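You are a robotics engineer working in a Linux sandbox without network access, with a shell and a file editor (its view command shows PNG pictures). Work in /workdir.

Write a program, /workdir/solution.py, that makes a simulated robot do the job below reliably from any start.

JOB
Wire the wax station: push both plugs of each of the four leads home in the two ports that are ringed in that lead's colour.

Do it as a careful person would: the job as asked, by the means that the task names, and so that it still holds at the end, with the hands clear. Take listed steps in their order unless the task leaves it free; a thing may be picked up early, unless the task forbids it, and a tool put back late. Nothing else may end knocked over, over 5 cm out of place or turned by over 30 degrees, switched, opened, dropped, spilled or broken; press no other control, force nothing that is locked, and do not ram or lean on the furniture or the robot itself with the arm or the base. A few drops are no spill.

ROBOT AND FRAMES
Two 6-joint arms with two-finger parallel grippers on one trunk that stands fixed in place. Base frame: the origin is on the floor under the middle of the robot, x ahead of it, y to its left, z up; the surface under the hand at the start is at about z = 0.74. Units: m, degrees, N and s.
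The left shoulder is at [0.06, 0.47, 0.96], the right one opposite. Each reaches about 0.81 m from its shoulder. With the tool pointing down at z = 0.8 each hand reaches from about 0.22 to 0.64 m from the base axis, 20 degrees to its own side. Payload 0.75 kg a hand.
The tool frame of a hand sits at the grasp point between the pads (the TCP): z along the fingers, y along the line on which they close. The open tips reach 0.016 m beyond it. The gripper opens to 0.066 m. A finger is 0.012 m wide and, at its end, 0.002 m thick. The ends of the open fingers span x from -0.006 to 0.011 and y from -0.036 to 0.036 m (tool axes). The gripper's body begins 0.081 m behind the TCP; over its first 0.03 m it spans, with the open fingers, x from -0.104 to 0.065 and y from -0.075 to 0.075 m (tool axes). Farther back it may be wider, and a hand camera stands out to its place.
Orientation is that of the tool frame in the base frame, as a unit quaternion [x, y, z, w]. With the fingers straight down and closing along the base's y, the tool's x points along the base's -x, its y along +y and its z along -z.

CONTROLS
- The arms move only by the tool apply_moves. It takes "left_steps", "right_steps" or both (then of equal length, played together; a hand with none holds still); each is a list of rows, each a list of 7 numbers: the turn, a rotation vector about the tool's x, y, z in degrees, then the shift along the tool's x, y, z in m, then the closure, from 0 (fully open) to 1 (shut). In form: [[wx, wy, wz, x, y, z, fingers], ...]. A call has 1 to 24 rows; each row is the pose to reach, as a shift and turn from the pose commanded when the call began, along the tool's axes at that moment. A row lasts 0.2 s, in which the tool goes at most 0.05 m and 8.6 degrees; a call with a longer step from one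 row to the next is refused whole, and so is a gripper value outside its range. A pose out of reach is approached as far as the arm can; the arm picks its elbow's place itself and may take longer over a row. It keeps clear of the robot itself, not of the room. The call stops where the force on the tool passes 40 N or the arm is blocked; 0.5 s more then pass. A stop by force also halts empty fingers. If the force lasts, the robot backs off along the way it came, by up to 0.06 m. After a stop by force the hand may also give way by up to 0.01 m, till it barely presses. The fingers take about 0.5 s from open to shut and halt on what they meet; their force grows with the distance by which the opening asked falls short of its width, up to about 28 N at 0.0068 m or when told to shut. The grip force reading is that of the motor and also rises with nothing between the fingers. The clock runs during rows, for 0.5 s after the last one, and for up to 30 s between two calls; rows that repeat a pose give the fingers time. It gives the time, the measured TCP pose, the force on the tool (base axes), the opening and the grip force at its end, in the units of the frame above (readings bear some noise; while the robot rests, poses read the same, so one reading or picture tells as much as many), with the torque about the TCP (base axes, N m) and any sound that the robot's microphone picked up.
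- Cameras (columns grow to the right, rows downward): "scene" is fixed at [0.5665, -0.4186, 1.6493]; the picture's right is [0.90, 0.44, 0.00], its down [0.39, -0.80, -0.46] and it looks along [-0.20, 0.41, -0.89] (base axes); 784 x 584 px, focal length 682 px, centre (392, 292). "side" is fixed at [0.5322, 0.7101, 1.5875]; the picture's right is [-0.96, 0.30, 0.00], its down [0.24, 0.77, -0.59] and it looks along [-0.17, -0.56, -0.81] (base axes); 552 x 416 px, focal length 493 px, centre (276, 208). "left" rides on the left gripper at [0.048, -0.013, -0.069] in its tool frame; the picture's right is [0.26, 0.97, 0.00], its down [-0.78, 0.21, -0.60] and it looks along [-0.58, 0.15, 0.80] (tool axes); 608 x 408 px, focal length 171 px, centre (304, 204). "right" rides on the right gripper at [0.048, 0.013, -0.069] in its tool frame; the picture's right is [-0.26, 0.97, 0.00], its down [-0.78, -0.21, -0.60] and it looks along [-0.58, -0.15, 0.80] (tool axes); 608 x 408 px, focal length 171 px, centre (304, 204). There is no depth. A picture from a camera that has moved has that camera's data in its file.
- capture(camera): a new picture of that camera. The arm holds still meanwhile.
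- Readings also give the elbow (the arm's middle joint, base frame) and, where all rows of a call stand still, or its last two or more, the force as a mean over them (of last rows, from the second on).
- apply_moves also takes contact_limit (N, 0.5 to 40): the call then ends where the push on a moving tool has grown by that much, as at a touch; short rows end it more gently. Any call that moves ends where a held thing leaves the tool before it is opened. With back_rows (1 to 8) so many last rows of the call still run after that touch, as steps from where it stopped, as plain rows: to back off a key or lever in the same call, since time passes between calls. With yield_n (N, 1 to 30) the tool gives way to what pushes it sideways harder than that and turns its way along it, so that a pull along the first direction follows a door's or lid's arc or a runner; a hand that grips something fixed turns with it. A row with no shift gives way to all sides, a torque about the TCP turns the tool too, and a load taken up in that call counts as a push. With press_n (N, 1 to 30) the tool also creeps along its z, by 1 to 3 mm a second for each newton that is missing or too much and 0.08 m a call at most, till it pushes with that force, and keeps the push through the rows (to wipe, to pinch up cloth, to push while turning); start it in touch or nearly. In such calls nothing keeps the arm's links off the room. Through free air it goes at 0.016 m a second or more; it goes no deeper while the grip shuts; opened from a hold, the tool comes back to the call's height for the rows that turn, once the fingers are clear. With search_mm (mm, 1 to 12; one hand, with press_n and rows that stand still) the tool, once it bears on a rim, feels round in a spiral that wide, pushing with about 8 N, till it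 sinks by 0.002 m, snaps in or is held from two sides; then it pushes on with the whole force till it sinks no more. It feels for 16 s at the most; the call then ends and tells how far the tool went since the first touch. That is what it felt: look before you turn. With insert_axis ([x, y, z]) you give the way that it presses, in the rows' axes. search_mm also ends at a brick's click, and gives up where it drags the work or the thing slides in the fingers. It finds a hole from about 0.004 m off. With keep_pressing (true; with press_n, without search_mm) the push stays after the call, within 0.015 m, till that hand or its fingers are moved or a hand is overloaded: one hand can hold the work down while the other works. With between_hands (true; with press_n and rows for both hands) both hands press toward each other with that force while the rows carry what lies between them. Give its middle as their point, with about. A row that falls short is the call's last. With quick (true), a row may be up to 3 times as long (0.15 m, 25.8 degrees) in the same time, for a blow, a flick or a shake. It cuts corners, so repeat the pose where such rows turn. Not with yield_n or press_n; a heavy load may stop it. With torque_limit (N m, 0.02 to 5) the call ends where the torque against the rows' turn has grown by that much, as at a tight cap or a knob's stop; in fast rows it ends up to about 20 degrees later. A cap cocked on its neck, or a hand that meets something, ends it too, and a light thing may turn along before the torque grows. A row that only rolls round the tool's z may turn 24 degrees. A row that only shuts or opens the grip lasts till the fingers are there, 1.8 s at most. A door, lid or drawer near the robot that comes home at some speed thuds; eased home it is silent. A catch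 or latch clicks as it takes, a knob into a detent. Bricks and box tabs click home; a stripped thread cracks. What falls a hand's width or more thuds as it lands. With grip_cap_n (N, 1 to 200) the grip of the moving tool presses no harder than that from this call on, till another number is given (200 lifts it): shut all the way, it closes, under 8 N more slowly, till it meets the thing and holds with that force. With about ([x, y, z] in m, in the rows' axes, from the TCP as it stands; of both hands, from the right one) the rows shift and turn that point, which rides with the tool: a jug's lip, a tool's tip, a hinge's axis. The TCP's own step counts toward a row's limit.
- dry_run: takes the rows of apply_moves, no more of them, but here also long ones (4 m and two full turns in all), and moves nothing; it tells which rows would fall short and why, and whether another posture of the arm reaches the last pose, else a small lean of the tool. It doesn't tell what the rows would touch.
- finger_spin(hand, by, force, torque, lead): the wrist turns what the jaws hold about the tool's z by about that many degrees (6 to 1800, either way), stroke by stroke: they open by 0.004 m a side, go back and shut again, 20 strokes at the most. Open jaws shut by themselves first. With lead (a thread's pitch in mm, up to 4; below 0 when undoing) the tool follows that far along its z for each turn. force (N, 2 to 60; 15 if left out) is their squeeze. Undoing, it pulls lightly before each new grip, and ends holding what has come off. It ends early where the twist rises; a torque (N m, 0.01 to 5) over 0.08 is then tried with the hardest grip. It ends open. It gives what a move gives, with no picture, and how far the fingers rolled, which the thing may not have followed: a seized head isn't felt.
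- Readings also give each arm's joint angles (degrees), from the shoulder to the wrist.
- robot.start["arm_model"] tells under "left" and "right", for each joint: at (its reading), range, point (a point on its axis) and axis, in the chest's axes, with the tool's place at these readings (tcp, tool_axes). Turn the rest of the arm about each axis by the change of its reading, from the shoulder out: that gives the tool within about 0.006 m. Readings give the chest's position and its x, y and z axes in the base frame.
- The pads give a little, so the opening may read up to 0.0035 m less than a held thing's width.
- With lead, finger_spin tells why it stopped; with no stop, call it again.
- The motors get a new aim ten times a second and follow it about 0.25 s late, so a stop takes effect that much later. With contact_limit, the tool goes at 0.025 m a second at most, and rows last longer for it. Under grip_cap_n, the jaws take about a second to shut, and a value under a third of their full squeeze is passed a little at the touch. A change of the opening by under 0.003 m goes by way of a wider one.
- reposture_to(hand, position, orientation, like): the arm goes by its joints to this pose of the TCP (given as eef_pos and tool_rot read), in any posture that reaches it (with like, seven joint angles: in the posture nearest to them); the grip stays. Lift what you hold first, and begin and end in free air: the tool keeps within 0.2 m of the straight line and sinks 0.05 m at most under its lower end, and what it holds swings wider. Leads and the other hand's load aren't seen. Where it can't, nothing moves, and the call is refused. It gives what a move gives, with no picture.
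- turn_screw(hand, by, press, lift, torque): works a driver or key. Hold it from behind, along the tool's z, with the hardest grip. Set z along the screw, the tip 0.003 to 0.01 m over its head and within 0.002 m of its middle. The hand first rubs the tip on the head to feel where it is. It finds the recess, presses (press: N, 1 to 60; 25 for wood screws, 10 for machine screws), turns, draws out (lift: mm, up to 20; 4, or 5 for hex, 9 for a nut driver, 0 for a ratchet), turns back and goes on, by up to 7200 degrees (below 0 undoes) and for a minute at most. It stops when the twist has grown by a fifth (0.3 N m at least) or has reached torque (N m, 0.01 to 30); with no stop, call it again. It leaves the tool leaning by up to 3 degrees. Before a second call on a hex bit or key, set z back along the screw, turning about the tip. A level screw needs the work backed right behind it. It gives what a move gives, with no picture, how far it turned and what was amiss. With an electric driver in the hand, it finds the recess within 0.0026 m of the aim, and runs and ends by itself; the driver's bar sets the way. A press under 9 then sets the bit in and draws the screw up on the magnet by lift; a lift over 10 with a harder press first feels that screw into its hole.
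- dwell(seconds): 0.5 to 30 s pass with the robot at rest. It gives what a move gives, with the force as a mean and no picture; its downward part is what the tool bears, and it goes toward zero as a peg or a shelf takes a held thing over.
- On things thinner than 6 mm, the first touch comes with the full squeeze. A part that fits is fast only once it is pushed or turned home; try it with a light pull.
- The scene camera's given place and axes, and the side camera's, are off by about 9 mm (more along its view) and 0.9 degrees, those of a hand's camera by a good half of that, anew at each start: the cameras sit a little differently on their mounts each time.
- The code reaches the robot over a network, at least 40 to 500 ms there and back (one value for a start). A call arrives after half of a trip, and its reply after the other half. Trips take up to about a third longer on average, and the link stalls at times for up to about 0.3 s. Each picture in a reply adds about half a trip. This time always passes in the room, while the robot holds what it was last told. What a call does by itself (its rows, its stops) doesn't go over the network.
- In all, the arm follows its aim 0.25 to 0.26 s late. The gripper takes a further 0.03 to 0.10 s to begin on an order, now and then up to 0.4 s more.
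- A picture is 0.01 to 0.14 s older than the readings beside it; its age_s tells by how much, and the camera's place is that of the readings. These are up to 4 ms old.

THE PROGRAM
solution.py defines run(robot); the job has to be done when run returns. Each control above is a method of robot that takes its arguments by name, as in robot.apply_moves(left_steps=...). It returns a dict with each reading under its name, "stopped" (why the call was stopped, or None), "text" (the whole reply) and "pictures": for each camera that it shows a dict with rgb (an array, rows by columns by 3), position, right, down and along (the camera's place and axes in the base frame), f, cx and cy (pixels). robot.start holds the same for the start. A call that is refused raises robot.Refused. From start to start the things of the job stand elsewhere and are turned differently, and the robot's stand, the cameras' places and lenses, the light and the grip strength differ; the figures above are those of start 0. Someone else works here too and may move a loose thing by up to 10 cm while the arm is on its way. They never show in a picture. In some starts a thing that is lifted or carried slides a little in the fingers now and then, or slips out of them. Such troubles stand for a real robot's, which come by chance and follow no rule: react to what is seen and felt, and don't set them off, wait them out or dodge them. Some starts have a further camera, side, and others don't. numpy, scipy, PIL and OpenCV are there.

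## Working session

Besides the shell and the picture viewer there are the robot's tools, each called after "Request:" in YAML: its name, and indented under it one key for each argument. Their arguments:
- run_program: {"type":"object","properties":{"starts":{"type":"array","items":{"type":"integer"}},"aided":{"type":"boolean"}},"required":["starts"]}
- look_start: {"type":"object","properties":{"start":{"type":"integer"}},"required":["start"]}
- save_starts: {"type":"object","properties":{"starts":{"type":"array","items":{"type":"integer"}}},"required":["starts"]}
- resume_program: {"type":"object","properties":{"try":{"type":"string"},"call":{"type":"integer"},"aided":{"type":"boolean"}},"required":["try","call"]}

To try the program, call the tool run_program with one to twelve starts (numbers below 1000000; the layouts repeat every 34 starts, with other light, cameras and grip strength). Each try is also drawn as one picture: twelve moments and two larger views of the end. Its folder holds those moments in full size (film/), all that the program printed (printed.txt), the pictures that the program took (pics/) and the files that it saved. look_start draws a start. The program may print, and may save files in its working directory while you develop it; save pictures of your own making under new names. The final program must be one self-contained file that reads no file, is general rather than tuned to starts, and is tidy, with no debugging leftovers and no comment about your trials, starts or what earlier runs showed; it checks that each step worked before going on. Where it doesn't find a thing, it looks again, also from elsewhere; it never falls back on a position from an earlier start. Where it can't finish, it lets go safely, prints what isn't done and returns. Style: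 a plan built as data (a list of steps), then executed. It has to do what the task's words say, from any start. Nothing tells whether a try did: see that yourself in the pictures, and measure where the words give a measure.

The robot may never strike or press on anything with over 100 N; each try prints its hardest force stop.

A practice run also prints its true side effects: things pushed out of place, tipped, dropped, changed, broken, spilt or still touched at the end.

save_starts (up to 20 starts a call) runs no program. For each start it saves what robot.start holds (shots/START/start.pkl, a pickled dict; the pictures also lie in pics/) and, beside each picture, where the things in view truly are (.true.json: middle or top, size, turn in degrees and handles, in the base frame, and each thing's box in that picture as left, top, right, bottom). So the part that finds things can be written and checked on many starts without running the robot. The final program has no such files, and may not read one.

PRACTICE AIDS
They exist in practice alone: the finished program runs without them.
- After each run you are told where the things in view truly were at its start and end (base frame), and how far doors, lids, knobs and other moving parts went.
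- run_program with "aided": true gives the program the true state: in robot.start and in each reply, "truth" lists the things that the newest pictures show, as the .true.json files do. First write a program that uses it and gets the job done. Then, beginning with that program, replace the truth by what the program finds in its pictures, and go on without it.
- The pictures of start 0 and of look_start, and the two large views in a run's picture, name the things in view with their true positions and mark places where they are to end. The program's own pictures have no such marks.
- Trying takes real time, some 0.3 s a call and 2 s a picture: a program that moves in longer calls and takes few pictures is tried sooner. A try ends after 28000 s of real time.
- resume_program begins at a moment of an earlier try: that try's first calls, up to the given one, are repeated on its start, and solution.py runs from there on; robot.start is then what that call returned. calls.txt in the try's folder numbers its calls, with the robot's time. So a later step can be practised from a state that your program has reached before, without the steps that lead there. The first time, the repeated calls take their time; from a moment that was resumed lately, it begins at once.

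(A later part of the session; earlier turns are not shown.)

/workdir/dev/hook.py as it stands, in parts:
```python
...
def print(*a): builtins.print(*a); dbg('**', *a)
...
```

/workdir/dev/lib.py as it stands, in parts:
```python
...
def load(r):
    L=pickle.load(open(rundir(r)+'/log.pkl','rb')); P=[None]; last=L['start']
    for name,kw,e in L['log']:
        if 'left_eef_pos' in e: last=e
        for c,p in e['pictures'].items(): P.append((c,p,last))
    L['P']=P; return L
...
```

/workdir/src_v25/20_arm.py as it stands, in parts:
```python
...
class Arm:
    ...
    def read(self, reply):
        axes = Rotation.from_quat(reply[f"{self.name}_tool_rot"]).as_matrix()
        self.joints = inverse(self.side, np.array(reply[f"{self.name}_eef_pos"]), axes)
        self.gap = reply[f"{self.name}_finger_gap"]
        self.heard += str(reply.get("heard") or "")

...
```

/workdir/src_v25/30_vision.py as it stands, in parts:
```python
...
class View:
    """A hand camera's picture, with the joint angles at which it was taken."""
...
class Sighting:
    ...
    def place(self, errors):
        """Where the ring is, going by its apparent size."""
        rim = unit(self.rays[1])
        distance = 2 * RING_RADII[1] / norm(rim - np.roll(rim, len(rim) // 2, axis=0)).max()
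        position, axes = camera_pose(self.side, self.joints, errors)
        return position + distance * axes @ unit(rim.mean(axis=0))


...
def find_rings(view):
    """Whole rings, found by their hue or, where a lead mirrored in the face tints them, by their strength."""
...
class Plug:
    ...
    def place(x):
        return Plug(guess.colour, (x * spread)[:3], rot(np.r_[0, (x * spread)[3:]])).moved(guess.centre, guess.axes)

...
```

Request:
run_program:
  starts: [330,331,332,333,334,335,336,337,338,339]

```text
start 330: the program ran to its end; ended at 625 s after 307 calls; force stops 0; side effects: none; picture: runs/031_start330/film.png
truly, at the start (base frame, m): green lead middle [0.299, -0.109, 0.743]; green plug middle [0.264, 0.134, 0.746], turned -173.0 degrees; green plug middle [0.334, -0.353, 0.746], turned 9.0 degrees; red lead middle [0.369, 0.243, 0.744]; red plug middle [0.396, 0.487, 0.746], turned 172.0 degrees; red plug middle [0.367, -0.002, 0.746], turned 4.0 degrees; blue lead middle [0.462, -0.064, 0.742]; blue plug middle [0.457, 0.181, 0.746], turned 179.0 degrees; blue plug middle [0.469, -0.31, 0.746], turned 3.0 degrees; yellow lead middle [0.331, 0.108, 0.743]; yellow plug middle [0.398, 0.343, 0.746], turned 169.0 degrees; yellow plug middle [0.224, -0.115, 0.746], turned -30.0 degrees
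truly, at the end (base frame, m): green lead middle [0.398, -0.144, 0.761]; green plug middle [0.495, 0.021, 0.786], turned 102.0 degrees; green plug middle [0.496, -0.3, 0.785], turned 86.0 degrees; red lead middle [0.387, 0.214, 0.76]; red plug middle [0.496, 0.35, 0.785], turned 92.0 degrees; red plug middle [0.496, 0.078, 0.785], turned 92.0 degrees; blue lead middle [0.371, -0.11, 0.762]; blue plug middle [0.495, -0.034, 0.785], turned 105.0 degrees; blue plug middle [0.495, -0.17, 0.785], turned -73.0 degrees; yellow lead middle [0.405, 0.252, 0.76]; yellow plug middle [0.498, 0.29, 0.785], turned 94.0 degrees; yellow plug middle [0.498, 0.134, 0.785], turned 90.0 degrees
Blue plug, left hand: lay it.
Blue plug, right hand: seat it.
Blue plug, right hand: seat it.
Yellow plug, left hand: seat it.
Yellow plug, left hand: seat it.
Red plug, left hand: seat it.
Red plug, left hand: seat it.
Green plug, right hand: seat it.
Green plug, right hand: seat it.
Done: all eight plugs are home.

start 331: the program ran to its end; ended at 566 s after 296 calls; force stops 0; side effects: none; picture: runs/031_start331/film.png
truly, at the start (base frame, m): green lead middle [0.344, -0.143, 0.743]; green plug middle [0.32, 0.102, 0.746], turned -175.0 degrees; green plug middle [0.371, -0.387, 0.746], turned 6.0 degrees; red lead middle [0.424, 0.03, 0.743]; red plug middle [0.381, 0.272, 0.746], turned -170.0 degrees; red plug middle [0.469, -0.212, 0.746], turned 11.0 degrees; blue lead middle [0.375, -0.035, 0.742]; blue plug middle [0.337, 0.208, 0.746], turned -173.0 degrees; blue plug middle [0.414, -0.278, 0.746], turned 10.0 degrees; yellow lead middle [0.47, 0.254, 0.743]; yellow plug middle [0.491, 0.501, 0.746], turned -4.0 degrees; yellow plug middle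 [0.448, 0.007, 0.746], turned 174.0 degrees
truly, at the end (base frame, m): green lead middle [0.398, -0.142, 0.76]; green plug middle [0.496, 0.022, 0.785], turned 86.0 degrees; green plug middle [0.496, -0.3, 0.786], turned 82.0 degrees; red lead middle [0.385, 0.213, 0.76]; red plug middle [0.496, 0.35, 0.785], turned 89.0 degrees; red plug middle [0.496, 0.078, 0.785], turned 93.0 degrees; blue lead middle [0.371, -0.112, 0.761]; blue plug middle [0.496, -0.034, 0.785], turned 85.0 degrees; blue plug middle [0.496, -0.17, 0.785], turned -64.0 degrees; yellow lead middle [0.376, 0.237, 0.768]; yellow plug middle [0.498, 0.29, 0.785], turned 95.0 degrees; yellow plug middle [0.498, 0.134, 0.785], turned -84.0 degrees
Yellow plug, left hand: seat it.
Red plug, left hand: seat it.
Yellow plug, left hand: seat it.
Red plug, left hand: seat it.
Blue plug, right hand: seat it.
Blue plug, right hand: seat it.
Green plug, right hand: seat it.
Green plug, right hand: seat it.
Done: all eight plugs are home.

start 332: the program ran to its end; ended at 591 s after 285 calls; force stops 0; side effects: none; picture: runs/031_start332/film.png
truly, at the start (base frame, m): green lead middle [0.261, -0.107, 0.743]; green plug middle [0.282, 0.138, 0.746], turned 175.0 degrees; green plug middle [0.241, -0.352, 0.746], turned -4.0 degrees; red lead middle [0.385, 0.045, 0.743]; red plug middle [0.354, 0.289, 0.746], turned -175.0 degrees; red plug middle [0.432, -0.196, 0.746], turned 10.0 degrees; blue lead middle [0.415, -0.042, 0.743]; blue plug middle [0.372, 0.199, 0.746], turned -174.0 degrees; blue plug middle [0.457, -0.284, 0.746], turned 8.0 degrees; yellow lead middle [0.396, 0.143, 0.744]; yellow plug middle [0.368, 0.389, 0.746], turned -174.0 degrees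; yellow plug middle [0.439, -0.099, 0.747], turned 2.0 degrees
truly, at the end (base frame, m): green lead middle [0.395, -0.143, 0.767]; green plug middle [0.496, 0.022, 0.784], turned -87.0 degrees; green plug middle [0.496, -0.3, 0.786], turned -79.0 degrees; red lead middle [0.386, 0.21, 0.761]; red plug middle [0.496, 0.35, 0.785], turned 91.0 degrees; red plug middle [0.496, 0.078, 0.785], turned 91.0 degrees; blue lead middle [0.372, -0.114, 0.759]; blue plug middle [0.496, -0.034, 0.785], turned 90.0 degrees; blue plug middle [0.496, -0.17, 0.785], turned 90.0 degrees; yellow lead middle [0.371, 0.216, 0.761]; yellow plug middle [0.498, 0.29, 0.785], turned 93.0 degrees; yellow plug middle [0.498, 0.134, 0.785], turned -89.0 degrees
Blue plug, right hand: seat it.
Blue plug, right hand: seat it.
Green plug, right hand: seat it.
Green plug, right hand: seat it.
Red plug, left hand: seat it.
Red plug, left hand: seat it.
Yellow plug, left hand: seat it.
Yellow plug, left hand: seat it.
Done: all eight plugs are home.

start 333: the program ran to its end; ended at 582 s after 293 calls; force stops 0; side effects: none; picture: runs/031_start333/film.png
truly, at the start (base frame, m): green lead middle [0.272, -0.067, 0.743]; green plug middle [0.277, 0.179, 0.746], turned 179.0 degrees; green plug middle [0.269, -0.313, 0.746], turned 0.0 degrees; red lead middle [0.308, 0.112, 0.743]; red plug middle [0.339, 0.355, 0.746], turned 172.0 degrees; red plug middle [0.279, -0.132, 0.746], turned -7.0 degrees; blue lead middle [0.386, -0.045, 0.742]; blue plug middle [0.359, 0.2, 0.746], turned 175.0 degrees; blue plug middle [0.413, -0.289, 0.746], turned 10.0 degrees; yellow lead middle [0.417, 0.099, 0.743]; yellow plug middle [0.418, 0.345, 0.746], turned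 -2.0 degrees; yellow plug middle [0.466, -0.136, 0.746], turned -154.0 degrees
truly, at the end (base frame, m): green lead middle [0.458, -0.164, 0.784]; green plug middle [0.496, 0.022, 0.785], turned 92.0 degrees; green plug middle [0.495, -0.3, 0.786], turned 79.0 degrees; red lead middle [0.386, 0.211, 0.761]; red plug middle [0.495, 0.35, 0.786], turned 99.0 degrees; red plug middle [0.496, 0.078, 0.785], turned 89.0 degrees; blue lead middle [0.373, -0.123, 0.761]; blue plug middle [0.495, -0.034, 0.785], turned -153.0 degrees; blue plug middle [0.495, -0.17, 0.785], turned -78.0 degrees; yellow lead middle [0.372, 0.214, 0.761]; yellow plug middle [0.498, 0.29, 0.785], turned 89.0 degrees; yellow plug middle [0.498, 0.134, 0.785], turned -90.0 degrees
Yellow plug, left hand: seat it.
Yellow plug, left hand: seat it.
Blue plug, right hand: seat it.
Blue plug, right hand: seat it.
Red plug, left hand: seat it.
Red plug, left hand: seat it.
Green plug, right hand: seat it.
Green plug, right hand: seat it.
Done: all eight plugs are home.

start 334: the program ran to its end; ended at 553 s after 306 calls; force stops 0; side effects: none; picture: runs/031_start334/film.png
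truly, at the start (base frame, m): green lead middle [0.295, -0.072, 0.743]; green plug middle [0.28, 0.174, 0.746], turned -177.0 degrees; green plug middle [0.311, -0.317, 0.746], turned 4.0 degrees; red lead middle [0.386, 0.17, 0.743]; red plug middle [0.328, 0.409, 0.746], turned -167.0 degrees; red plug middle [0.446, -0.069, 0.746], turned 14.0 degrees; blue lead middle [0.368, -0.067, 0.742]; blue plug middle [0.343, 0.177, 0.746], turned -177.0 degrees; blue plug middle [0.392, -0.312, 0.746], turned 7.0 degrees; yellow lead middle [0.471, 0.171, 0.743]; yellow plug middle [0.449, 0.418, 0.746], turned 5.0 degrees; yellow plug middle [0.492, -0.076, 0.746], turned -176.0 degrees
truly, at the end (base frame, m): green lead middle [0.395, -0.139, 0.763]; green plug middle [0.496, 0.022, 0.785], turned 92.0 degrees; green plug middle [0.495, -0.3, 0.786], turned 80.0 degrees; red lead middle [0.384, 0.213, 0.763]; red plug middle [0.496, 0.35, 0.786], turned 97.0 degrees; red plug middle [0.496, 0.078, 0.785], turned -98.0 degrees; blue lead middle [0.385, -0.1, 0.763]; blue plug middle [0.496, -0.034, 0.785], turned -89.0 degrees; blue plug middle [0.496, -0.17, 0.785], turned 90.0 degrees; yellow lead middle [0.376, 0.196, 0.758]; yellow plug middle [0.498, 0.29, 0.785], turned 89.0 degrees; yellow plug middle [0.498, 0.134, 0.785], turned -91.0 degrees
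Yellow plug, left hand: seat it.
Yellow plug, left hand: seat it.
Red plug, left hand: seat it.
Red plug, left hand: seat it.
Step 'inspect' failed: a red plug is loose.
Red plug, left hand: seat it.
Blue plug, right hand: seat it.
Blue plug, right hand: seat it.
Green plug, right hand: seat it.
Green plug, right hand: seat it.
Done: all eight plugs are home.

start 335: the program ran to its end; ended at 629 s after 307 calls; force stops 0; side effects: none; picture: runs/031_start335/film.png
truly, at the start (base frame, m): green lead middle [0.259, -0.101, 0.743]; green plug middle [0.256, 0.145, 0.746], turned -180.0 degrees; green plug middle [0.264, -0.346, 0.746], turned 2.0 degrees; red lead middle [0.363, 0.124, 0.743]; red plug middle [0.349, 0.365, 0.746], turned -178.0 degrees; red plug middle [0.456, -0.082, 0.746], turned 51.0 degrees; blue lead middle [0.368, -0.045, 0.743]; blue plug middle [0.334, 0.198, 0.747], turned 1.0 degrees; blue plug middle [0.389, -0.29, 0.746], turned -176.0 degrees; yellow lead middle [0.488, 0.235, 0.743]; yellow plug middle [0.471, 0.483, 0.746], turned 4.0 degrees; yellow plug middle [0.503, -0.012, 0.746], turned -177.0 degrees
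truly, at the end (base frame, m): green lead middle [0.394, -0.144, 0.769]; green plug middle [0.495, 0.022, 0.786], turned -151.0 degrees; green plug middle [0.495, -0.3, 0.786], turned -54.0 degrees; red lead middle [0.386, 0.215, 0.76]; red plug middle [0.496, 0.35, 0.785], turned 94.0 degrees; red plug middle [0.495, 0.078, 0.786], turned -85.0 degrees; blue lead middle [0.373, -0.119, 0.761]; blue plug middle [0.496, -0.034, 0.785], turned -95.0 degrees; blue plug middle [0.496, -0.17, 0.785], turned -76.0 degrees; yellow lead middle [0.372, 0.228, 0.767]; yellow plug middle [0.498, 0.29, 0.785], turned -90.0 degrees; yellow plug middle [0.498, 0.134, 0.785], turned -91.0 degrees
Yellow plug, left hand: seat it.
Yellow plug, left hand: seat it.
Red plug, left hand: seat it.
Red plug, left hand: seat it.
Blue plug, right hand: seat it.
Blue plug, right hand: seat it.
Green plug, right hand: seat it.
Green plug, right hand: seat it.
Done: all eight plugs are home.

start 336: the program ran to its end; ended at 604 s after 323 calls; force stops 0; side effects: none; picture: runs/031_start336/film.png
truly, at the start (base frame, m): green lead middle [0.263, -0.1, 0.743]; green plug middle [0.278, 0.145, 0.746], turned 176.0 degrees; green plug middle [0.25, -0.345, 0.746], turned -3.0 degrees; red lead middle [0.432, 0.053, 0.743]; red plug middle [0.464, 0.294, 0.746], turned 170.0 degrees; red plug middle [0.462, -0.18, 0.746], turned 26.0 degrees; blue lead middle [0.371, -0.076, 0.742]; blue plug middle [0.342, 0.168, 0.746], turned -180.0 degrees; blue plug middle [0.402, -0.319, 0.746], turned 12.0 degrees; yellow lead middle [0.497, 0.246, 0.743]; yellow plug middle [0.498, 0.494, 0.746], turned 0.0 degrees; yellow plug middle [0.495, -0.002, 0.746],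 turned 179.0 degrees
truly, at the end (base frame, m): green lead middle [0.395, -0.142, 0.768]; green plug middle [0.496, 0.022, 0.785], turned 92.0 degrees; green plug middle [0.496, -0.3, 0.785], turned 87.0 degrees; red lead middle [0.386, 0.214, 0.761]; red plug middle [0.495, 0.35, 0.786], turned 92.0 degrees; red plug middle [0.496, 0.078, 0.785], turned 99.0 degrees; blue lead middle [0.374, -0.121, 0.76]; blue plug middle [0.496, -0.034, 0.786], turned -122.0 degrees; blue plug middle [0.496, -0.17, 0.785], turned 91.0 degrees; yellow lead middle [0.374, 0.233, 0.763]; yellow plug middle [0.498, 0.29, 0.785], turned 91.0 degrees; yellow plug middle [0.498, 0.134, 0.785], turned -90.0 degrees
Red plug, left hand: seat it.
Yellow plug, left hand: seat it.
Yellow plug, left hand: seat it.
Red plug, left hand: seat it.
Step 'inspect' failed: a red plug is loose.
Red plug, left hand: seat it.
Blue plug, right hand: seat it.
Blue plug, right hand: seat it.
Green plug, right hand: seat it.
Green plug, right hand: seat it.
Step 'inspect' failed: a green plug is loose.
Green plug, right hand: seat it.
Done: all eight plugs are home.

start 337: the program ran to its end; ended at 633 s after 321 calls; force stops 0; side effects: none; picture: runs/031_start337/film.png
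truly, at the start (base frame, m): green lead middle [0.252, -0.039, 0.743]; green plug middle [0.252, 0.207, 0.746], turned 180.0 degrees; green plug middle [0.253, -0.285, 0.746], turned 1.0 degrees; red lead middle [0.346, 0.139, 0.743]; red plug middle [0.379, 0.383, 0.746], turned 172.0 degrees; red plug middle [0.314, -0.104, 0.746], turned -7.0 degrees; blue lead middle [0.439, -0.245, 0.742]; blue plug middle [0.5, -0.007, 0.746], turned 163.0 degrees; blue plug middle [0.379, -0.483, 0.746], turned -13.0 degrees; yellow lead middle [0.432, -0.018, 0.743]; yellow plug middle [0.48, 0.225, 0.746], turned -11.0 degrees; yellow plug middle [0.383, -0.261, 0.746], turned 168.0 degrees
truly, at the end (base frame, m): green lead middle [0.395, -0.243, 0.769]; green plug middle [0.495, -0.078, 0.786], turned -103.0 degrees; green plug middle [0.495, -0.4, 0.786], turned 79.0 degrees; red lead middle [0.386, 0.111, 0.761]; red plug middle [0.495, 0.25, 0.786], turned 112.0 degrees; red plug middle [0.496, -0.022, 0.786], turned -84.0 degrees; blue lead middle [0.37, -0.21, 0.759]; blue plug middle [0.496, -0.134, 0.785], turned -90.0 degrees; blue plug middle [0.496, -0.27, 0.785], turned 92.0 degrees; yellow lead middle [0.37, 0.114, 0.764]; yellow plug middle [0.498, 0.19, 0.785], turned -90.0 degrees; yellow plug middle [0.498, 0.034, 0.785], turned -90.0 degrees
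Blue plug, right hand: seat it.
Blue plug, right hand: seat it.
Yellow plug, right hand: lay it.
Yellow plug, left hand: seat it.
Yellow plug, left hand: seat it.
Red plug, left hand: seat it.
Red plug, right hand: seat it.
Green plug, right hand: seat it.
Green plug, right hand: seat it.
Done: all eight plugs are home.

start 338: the program ran to its end; ended at 1307 s after 696 calls; force stops 0; side effects: none; picture: runs/031_start338/film.png
truly, at the start (base frame, m): green lead middle [0.249, 0.043, 0.743]; green plug middle [0.254, 0.289, 0.746], turned 178.0 degrees; green plug middle [0.245, -0.203, 0.746], turned 0.0 degrees; red lead middle [0.29, 0.175, 0.743]; red plug middle [0.304, 0.42, 0.746], turned 176.0 degrees; red plug middle [0.278, -0.071, 0.746], turned -3.0 degrees; blue lead middle [0.491, -0.171, 0.742]; blue plug middle [0.472, 0.074, 0.746], turned -178.0 degrees; blue plug middle [0.511, -0.416, 0.746], turned 6.0 degrees; yellow lead middle [0.44, 0.086, 0.743]; yellow plug middle [0.481, 0.331, 0.746], turned -9.0 degrees; yellow plug middle [0.398, -0.158, 0.746], turned 170.0 degrees
truly, at the end (base frame, m): green lead middle [0.422, -0.112, 0.767]; green plug middle [0.496, 0.022, 0.785], turned -84.0 degrees; green plug middle [0.496, -0.3, 0.785], turned -86.0 degrees; red lead middle [0.386, 0.211, 0.764]; red plug middle [0.496, 0.35, 0.785], turned 90.0 degrees; red plug middle [0.495, 0.078, 0.786], turned 78.0 degrees; blue lead middle [0.377, -0.125, 0.769]; blue plug middle [0.496, -0.17, 0.785], turned 90.0 degrees; blue plug middle [0.496, -0.034, 0.786], turned 97.0 degrees; yellow lead middle [0.416, 0.146, 0.761]; yellow plug middle [0.498, 0.29, 0.785], turned 91.0 degrees; yellow plug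 middle [0.498, 0.134, 0.785], turned -91.0 degrees
Blue plug, right hand: lay it.
Blue plug, right hand: seat it.
Blue plug, right hand: seat it.
Yellow plug, right hand: lay it.
Yellow plug, left hand: lay it.
Yellow plug, left hand: lay it.
Yellow plug, left hand: lay it.
Yellow plug, left hand: seat it.
Yellow plug, left hand: seat it.
Red plug, left hand: seat it.
Red plug, left hand: seat it.
Green plug, right hand: seat it.
Green plug, right hand: seat it.
Step 'inspect' failed: a blue port is empty.
Step 'inspect' failed: a blue plug is loose.
Step 'inspect' failed: a yellow plug is loose.
Yellow plug, left hand: seat it.
Blue plug, right hand: seat it.
Step 'grasp' failed: the fingers did not close on the plug alone.
Blue plug, right hand: seat it.
Step 'press' failed: the plug slipped out.
Step 'inspect' failed: a blue port is empty.
Blue plug, left hand: lay it.
Step 'tow' failed: the plug slipped out.
Blue plug, right hand: lay it.
Blue plug, right hand: seat it.
Blue plug, right hand: lay it.
Blue plug, right hand: seat it.
Step 'inspect' failed: a green plug is loose.
Green plug, left hand: seat it.
Step 'inspect' failed: a green plug is loose.
Green plug, right hand: seat it.
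Done: all eight plugs are home.

start 339: the program ran to its end; ended at 643 s after 358 calls; force stops 0; side effects: none; picture: runs/031_start339/film.png
truly, at the start (base frame, m): green lead middle [0.295, -0.266, 0.743]; green plug middle [0.293, -0.02, 0.746], turned -180.0 degrees; green plug middle [0.298, -0.511, 0.746], turned 1.0 degrees; red lead middle [0.269, 0.019, 0.743]; red plug middle [0.281, 0.264, 0.746], turned 177.0 degrees; red plug middle [0.259, -0.227, 0.746], turned -2.0 degrees; blue lead middle [0.404, -0.211, 0.743]; blue plug middle [0.433, 0.033, 0.746], turned 166.0 degrees; blue plug middle [0.394, -0.457, 0.746], turned -2.0 degrees; yellow lead middle [0.411, 0.081, 0.744]; yellow plug middle [0.381, 0.327, 0.746], turned -174.0 degrees; yellow plug middle [0.443, -0.165, 0.746], turned 6.0 degrees
truly, at the end (base frame, m): green lead middle [0.348, -0.245, 0.761]; green plug middle [0.446, -0.078, 0.785], turned -89.0 degrees; green plug middle [0.445, -0.4, 0.786], turned 80.0 degrees; red lead middle [0.335, 0.112, 0.76]; red plug middle [0.446, 0.25, 0.785], turned 84.0 degrees; red plug middle [0.446, -0.022, 0.785], turned -89.0 degrees; blue lead middle [0.323, -0.222, 0.763]; blue plug middle [0.446, -0.134, 0.785], turned -90.0 degrees; blue plug middle [0.445, -0.27, 0.786], turned 86.0 degrees; yellow lead middle [0.322, 0.118, 0.762]; yellow plug middle [0.448, 0.19, 0.785], turned 89.0 degrees; yellow plug middle [0.448, 0.034, 0.785], turned -90.0 degrees
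Step 'calibrate' failed: not all rings are in sight.
Yellow plug, left hand: seat it.
Yellow plug, left hand: seat it.
Blue plug, right hand: seat it.
Blue plug, right hand: seat it.
Green plug, right hand: seat it.
Green plug, right hand: seat it.
Red plug, left hand: seat it.
Red plug, right hand: seat it.
Step 'inspect' failed: a blue plug is loose.
Blue plug, right hand: seat it.
Done: all eight plugs are home.
```

```bash
cd /workdir && python3 - <<'EOF'
import cv2,glob,numpy as np,json
ims=[]
for s in range(330,340):
    d=f'/workdir/runs/031_start{s}'
    fs=sorted(glob.glob(d+'/film/*.png'))
    im=cv2.imread(d+'/film.png')[600:,:640]
    cv2.putText(im,str(s),(5,25),0,0.8,(0,255,255),2); ims.append(im)
print(fs)
ims+= [ims[0]*0]*2
cv2.imwrite('/workdir/dev/a.png',np.vstack([np.hstack(ims[i:i+3]) for i in range(0,12,3)]))
EOF
cat > dev/sv6.py <<'EOF'
exec(open('/workdir/dev/lib.py').read())
import json
d=sys.argv[1]; fs=[f for f in sorted(glob.glob(d+'/pics/*.png')) if '/000_' not in f][:int(sys.argv[2])]
for f in fs:
    j=json.load(open(f[:-4]+'.json')); side=1 if 'left' in os.path.basename(f) else -1
    arm=types.SimpleNamespace(side=side,gap=0,errors=np.zeros(12))
    v=View(arm,dict(j,rgb=cv2.imread(f)[:,:,::-1]))
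    print(os.path.basename(f),[(s.colour,np.round(s.place(np.zeros(12))*1000).astype(int).tolist()) for s in find_rings(v)])
EOF
python3 dev/sv6.py runs/031_start339 28
```

```text
['/workdir/runs/031_start339/film/00_0s.png', '/workdir/runs/031_start339/film/01_27s.png', '/workdir/runs/031_start339/film/02_53s.png', '/workdir/runs/031_start339/film/03_77s.png', '/workdir/runs/031_start339/film/04_138s.png', '/workdir/runs/031_start339/film/05_176s.png', '/workdir/runs/031_start339/film/06_210s.png', '/workdir/runs/031_start339/film/07_266s.png', '/workdir/runs/031_start339/film/08_330s.png', '/workdir/runs/031_start339/film/09_411s.png', '/workdir/runs/031_start339/film/10_518s.png', '/workdir/runs/031_start339/film/11_643s.png']
004_left.png [('red', [462, 247, 774])]
006_left.png [('red', [468, 235, 787]), ('red', [451, -39, 781]), ('yellow', [464, 175, 786]), ('yellow', [454, 18, 782])]
009_left.png [('red', [468, 245, 785]), ('yellow', [464, 183, 786])]
011_left.png [('yellow', [465, 29, 781])]
014_left.png [('red', [469, -28, 785]), ('red', [482, 247, 791]), ('yellow', [479, 186, 790]), ('yellow', [471, 29, 787])]
016_left.png [('yellow', [459, 20, 781])]
019_left.png [('red', [475, 242, 786]), ('red', [460, -33, 778]), ('yellow', [471, 182, 785]), ('yellow', [462, 26, 782]), ('green', [456, -89, 778])]
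021_left.png []
024_right.png [('green', [464, -400, 793]), ('blue', [462, -270, 790])]
026_right.png [('red', [454, -16, 786]), ('yellow', [454, 43, 784]), ('green', [464, -397, 790]), ('green', [456, -72, 787]), ('blue', [453, -262, 796]), ('blue', [454, -129, 790])]
029_right.png []
031_right.png [('red', [463, -18, 785]), ('green', [463, -73, 789])]
034_right.png [('red', [463, -19, 788]), ('green', [463, -75, 790]), ('blue', [464, -260, 799])]
036_right.png [('red', [463, -16, 789]), ('green', [462, -73, 791])]
039_right.png [('red', [462, -16, 784]), ('yellow', [462, 42, 782]), ('green', [462, -74, 788]), ('green', [467, -397, 794]), ('blue', [463, -264, 794])]
041_right.png []
044_left.png []
046_left.png [('red', [463, 242, 780]), ('yellow', [459, 182, 779])]
048_left.png [('red', [468, 241, 784]), ('yellow', [464, 181, 784])]
051_left.png [('red', [474, 239, 787]), ('red', [461, -35, 779]), ('yellow', [471, 179, 786]), ('yellow', [464, 22, 781]), ('green', [456, -90, 780])]
053_left.png [('red', [463, -32, 786]), ('red', [480, 241, 786]), ('yellow', [477, 181, 786]), ('yellow', [466, 24, 786]), ('green', [461, -88, 784]), ('blue', [460, -147, 780])]
056_left.png []
058_right.png [('green', [461, -399, 792]), ('blue', [460, -267, 788])]
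060_right.png [('green', [461, -395, 795]), ('blue', [460, -267, 791])]
063_right.png [('green', [464, -394, 795]), ('green', [460, -72, 786]), ('blue', [460, -264, 795]), ('blue', [462, -128, 787])]
065_right.png [('red', [462, -16, 785]), ('yellow', [463, 43, 782]), ('green', [460, -74, 790]), ('green', [465, -389, 797]), ('blue', [462, -262, 795]), ('blue', [461, -129, 792])]
067_right.png [('red', [461, -17, 791]), ('yellow', [462, 39, 787]), ('green', [463, -73, 790]), ('blue', [462, -256, 798])]
070_right.png []
```

View /workdir/dev/a.png

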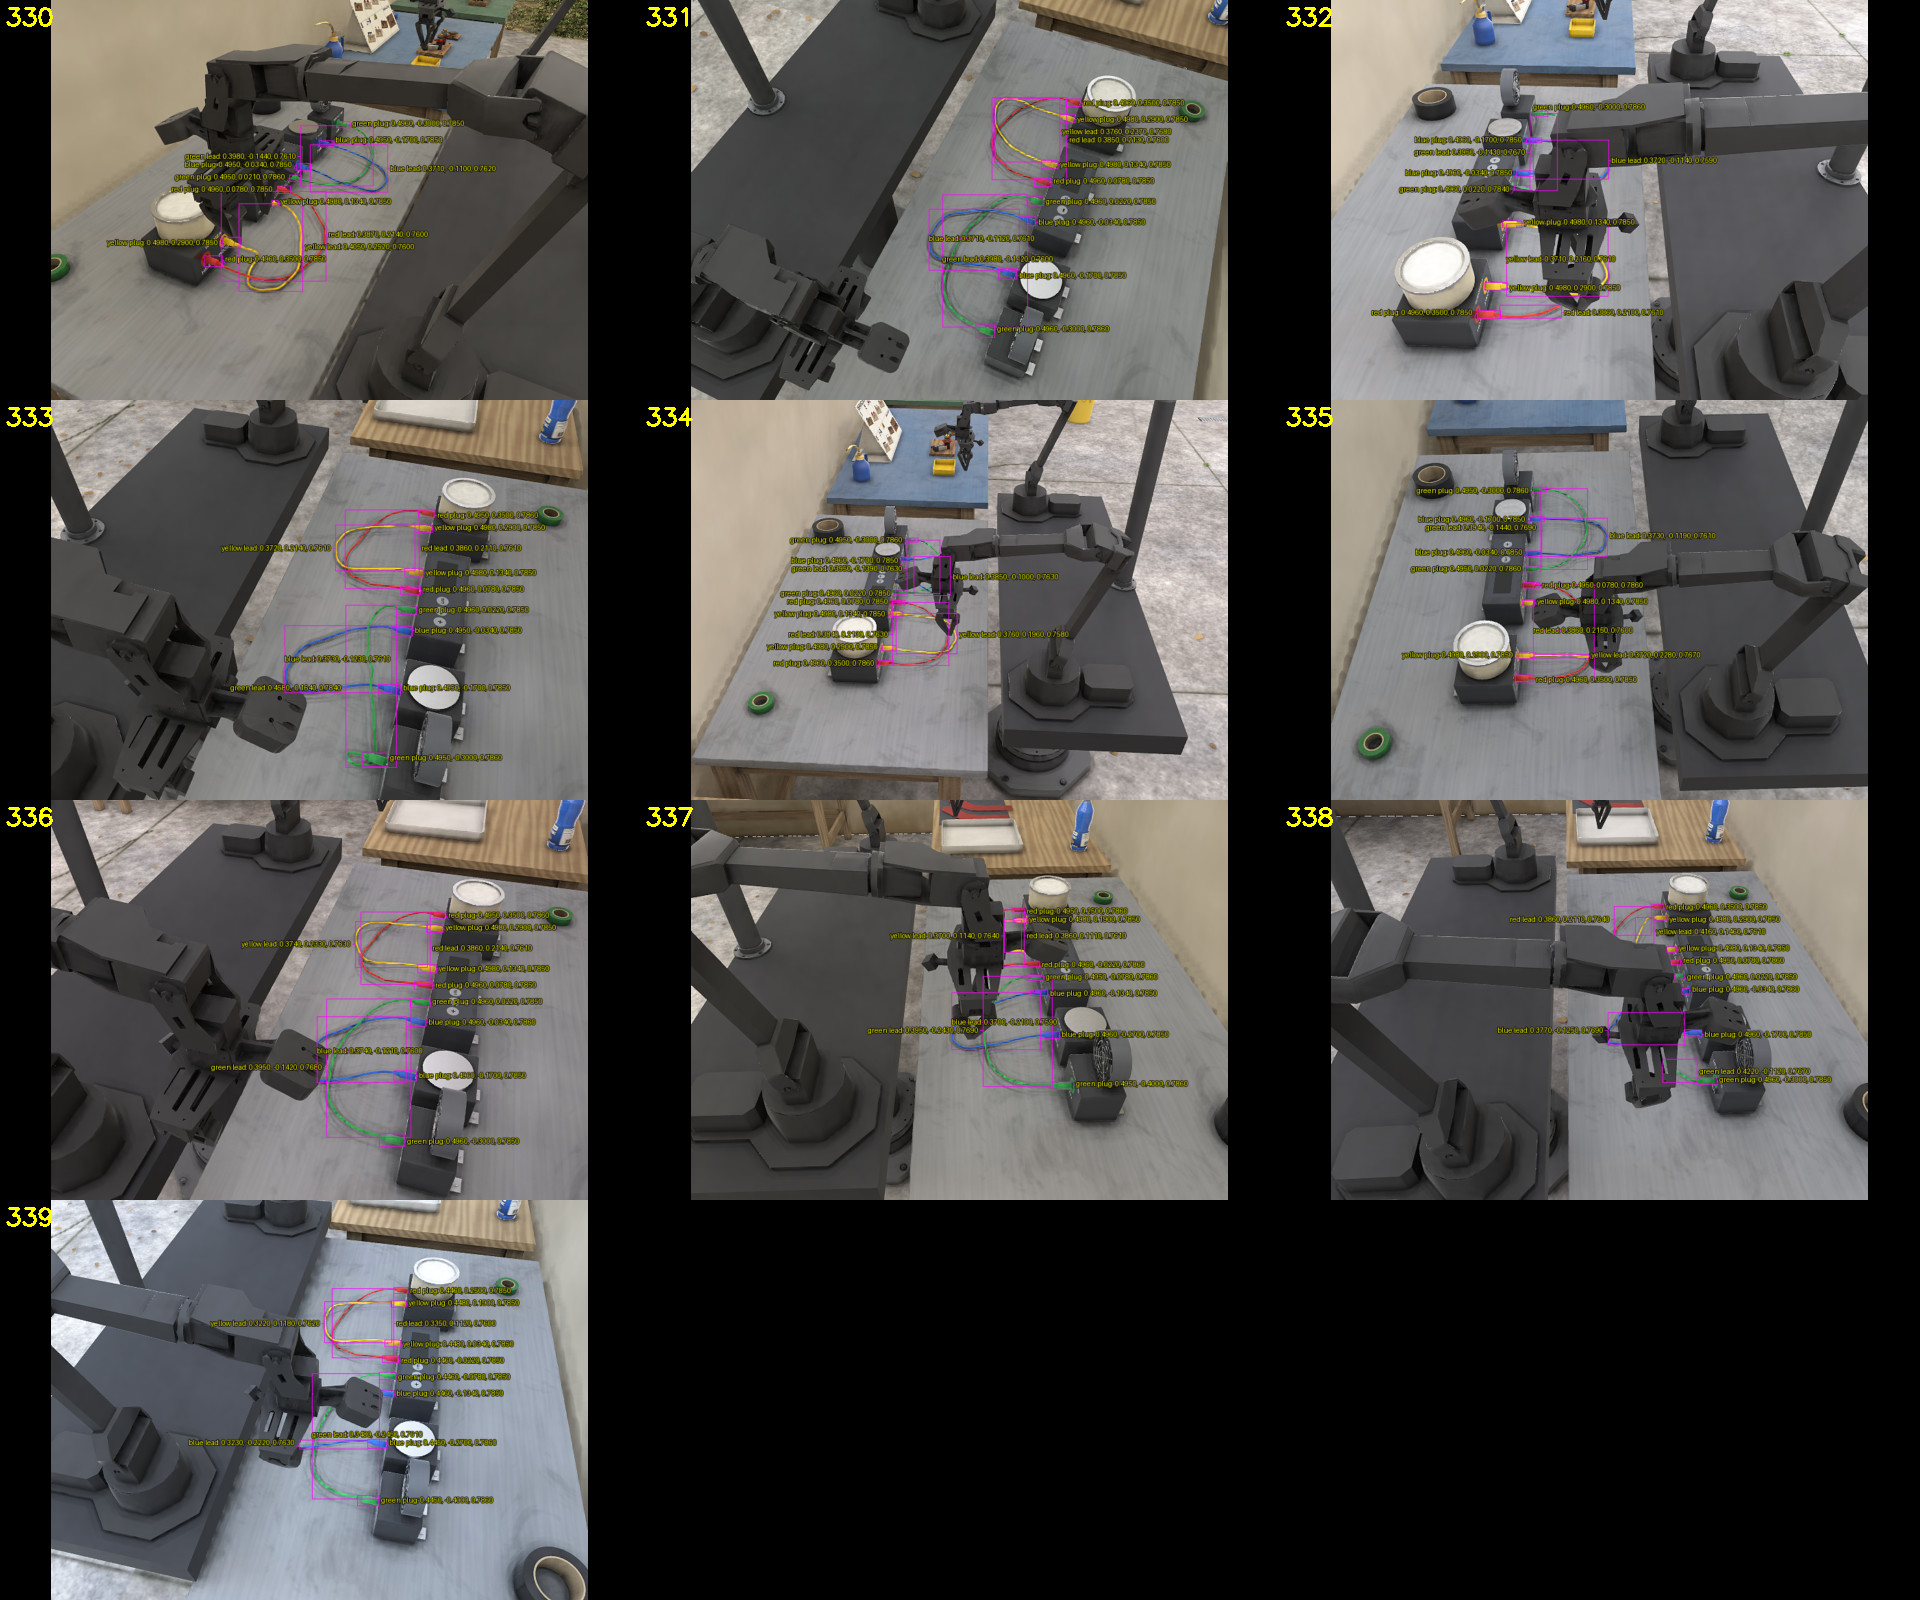

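```bash
cd /workdir && kill 4524 2>/dev/null; md5sum solution.py; cmp solution.py runs/031_start339/solution.py && echo same; F="runs/025_start*/printed.txt runs/026_start*/printed.txt runs/031_start*/printed.txt"; for p in "is loose" "port is empty" "slipped out" "did not close" "lie well\|cannot be seated" "holds the plug back" "not where it was" "force on the tool" "not all rings" "^Done" "^Not done"; do echo "$p: $(grep -l "$p" $F | wc -l) tries, $(cat $F | grep -c "$p") times"; done
```

```text
5490a5a27671b2dd76bd1f856188b7a0  solution.py
same
is loose: 14 tries, 21 times
port is empty: 2 tries, 3 times
slipped out: 1 tries, 2 times
did not close: 4 tries, 5 times
lie well\|cannot be seated: 2 tries, 2 times
holds the plug back: 1 tries, 2 times
not where it was: 3 tries, 4 times
force on the tool: 1 tries, 1 times
not all rings: 1 tries, 1 times
^Done: 34 tries, 34 times
^Not done: 0 tries, 0 times
```

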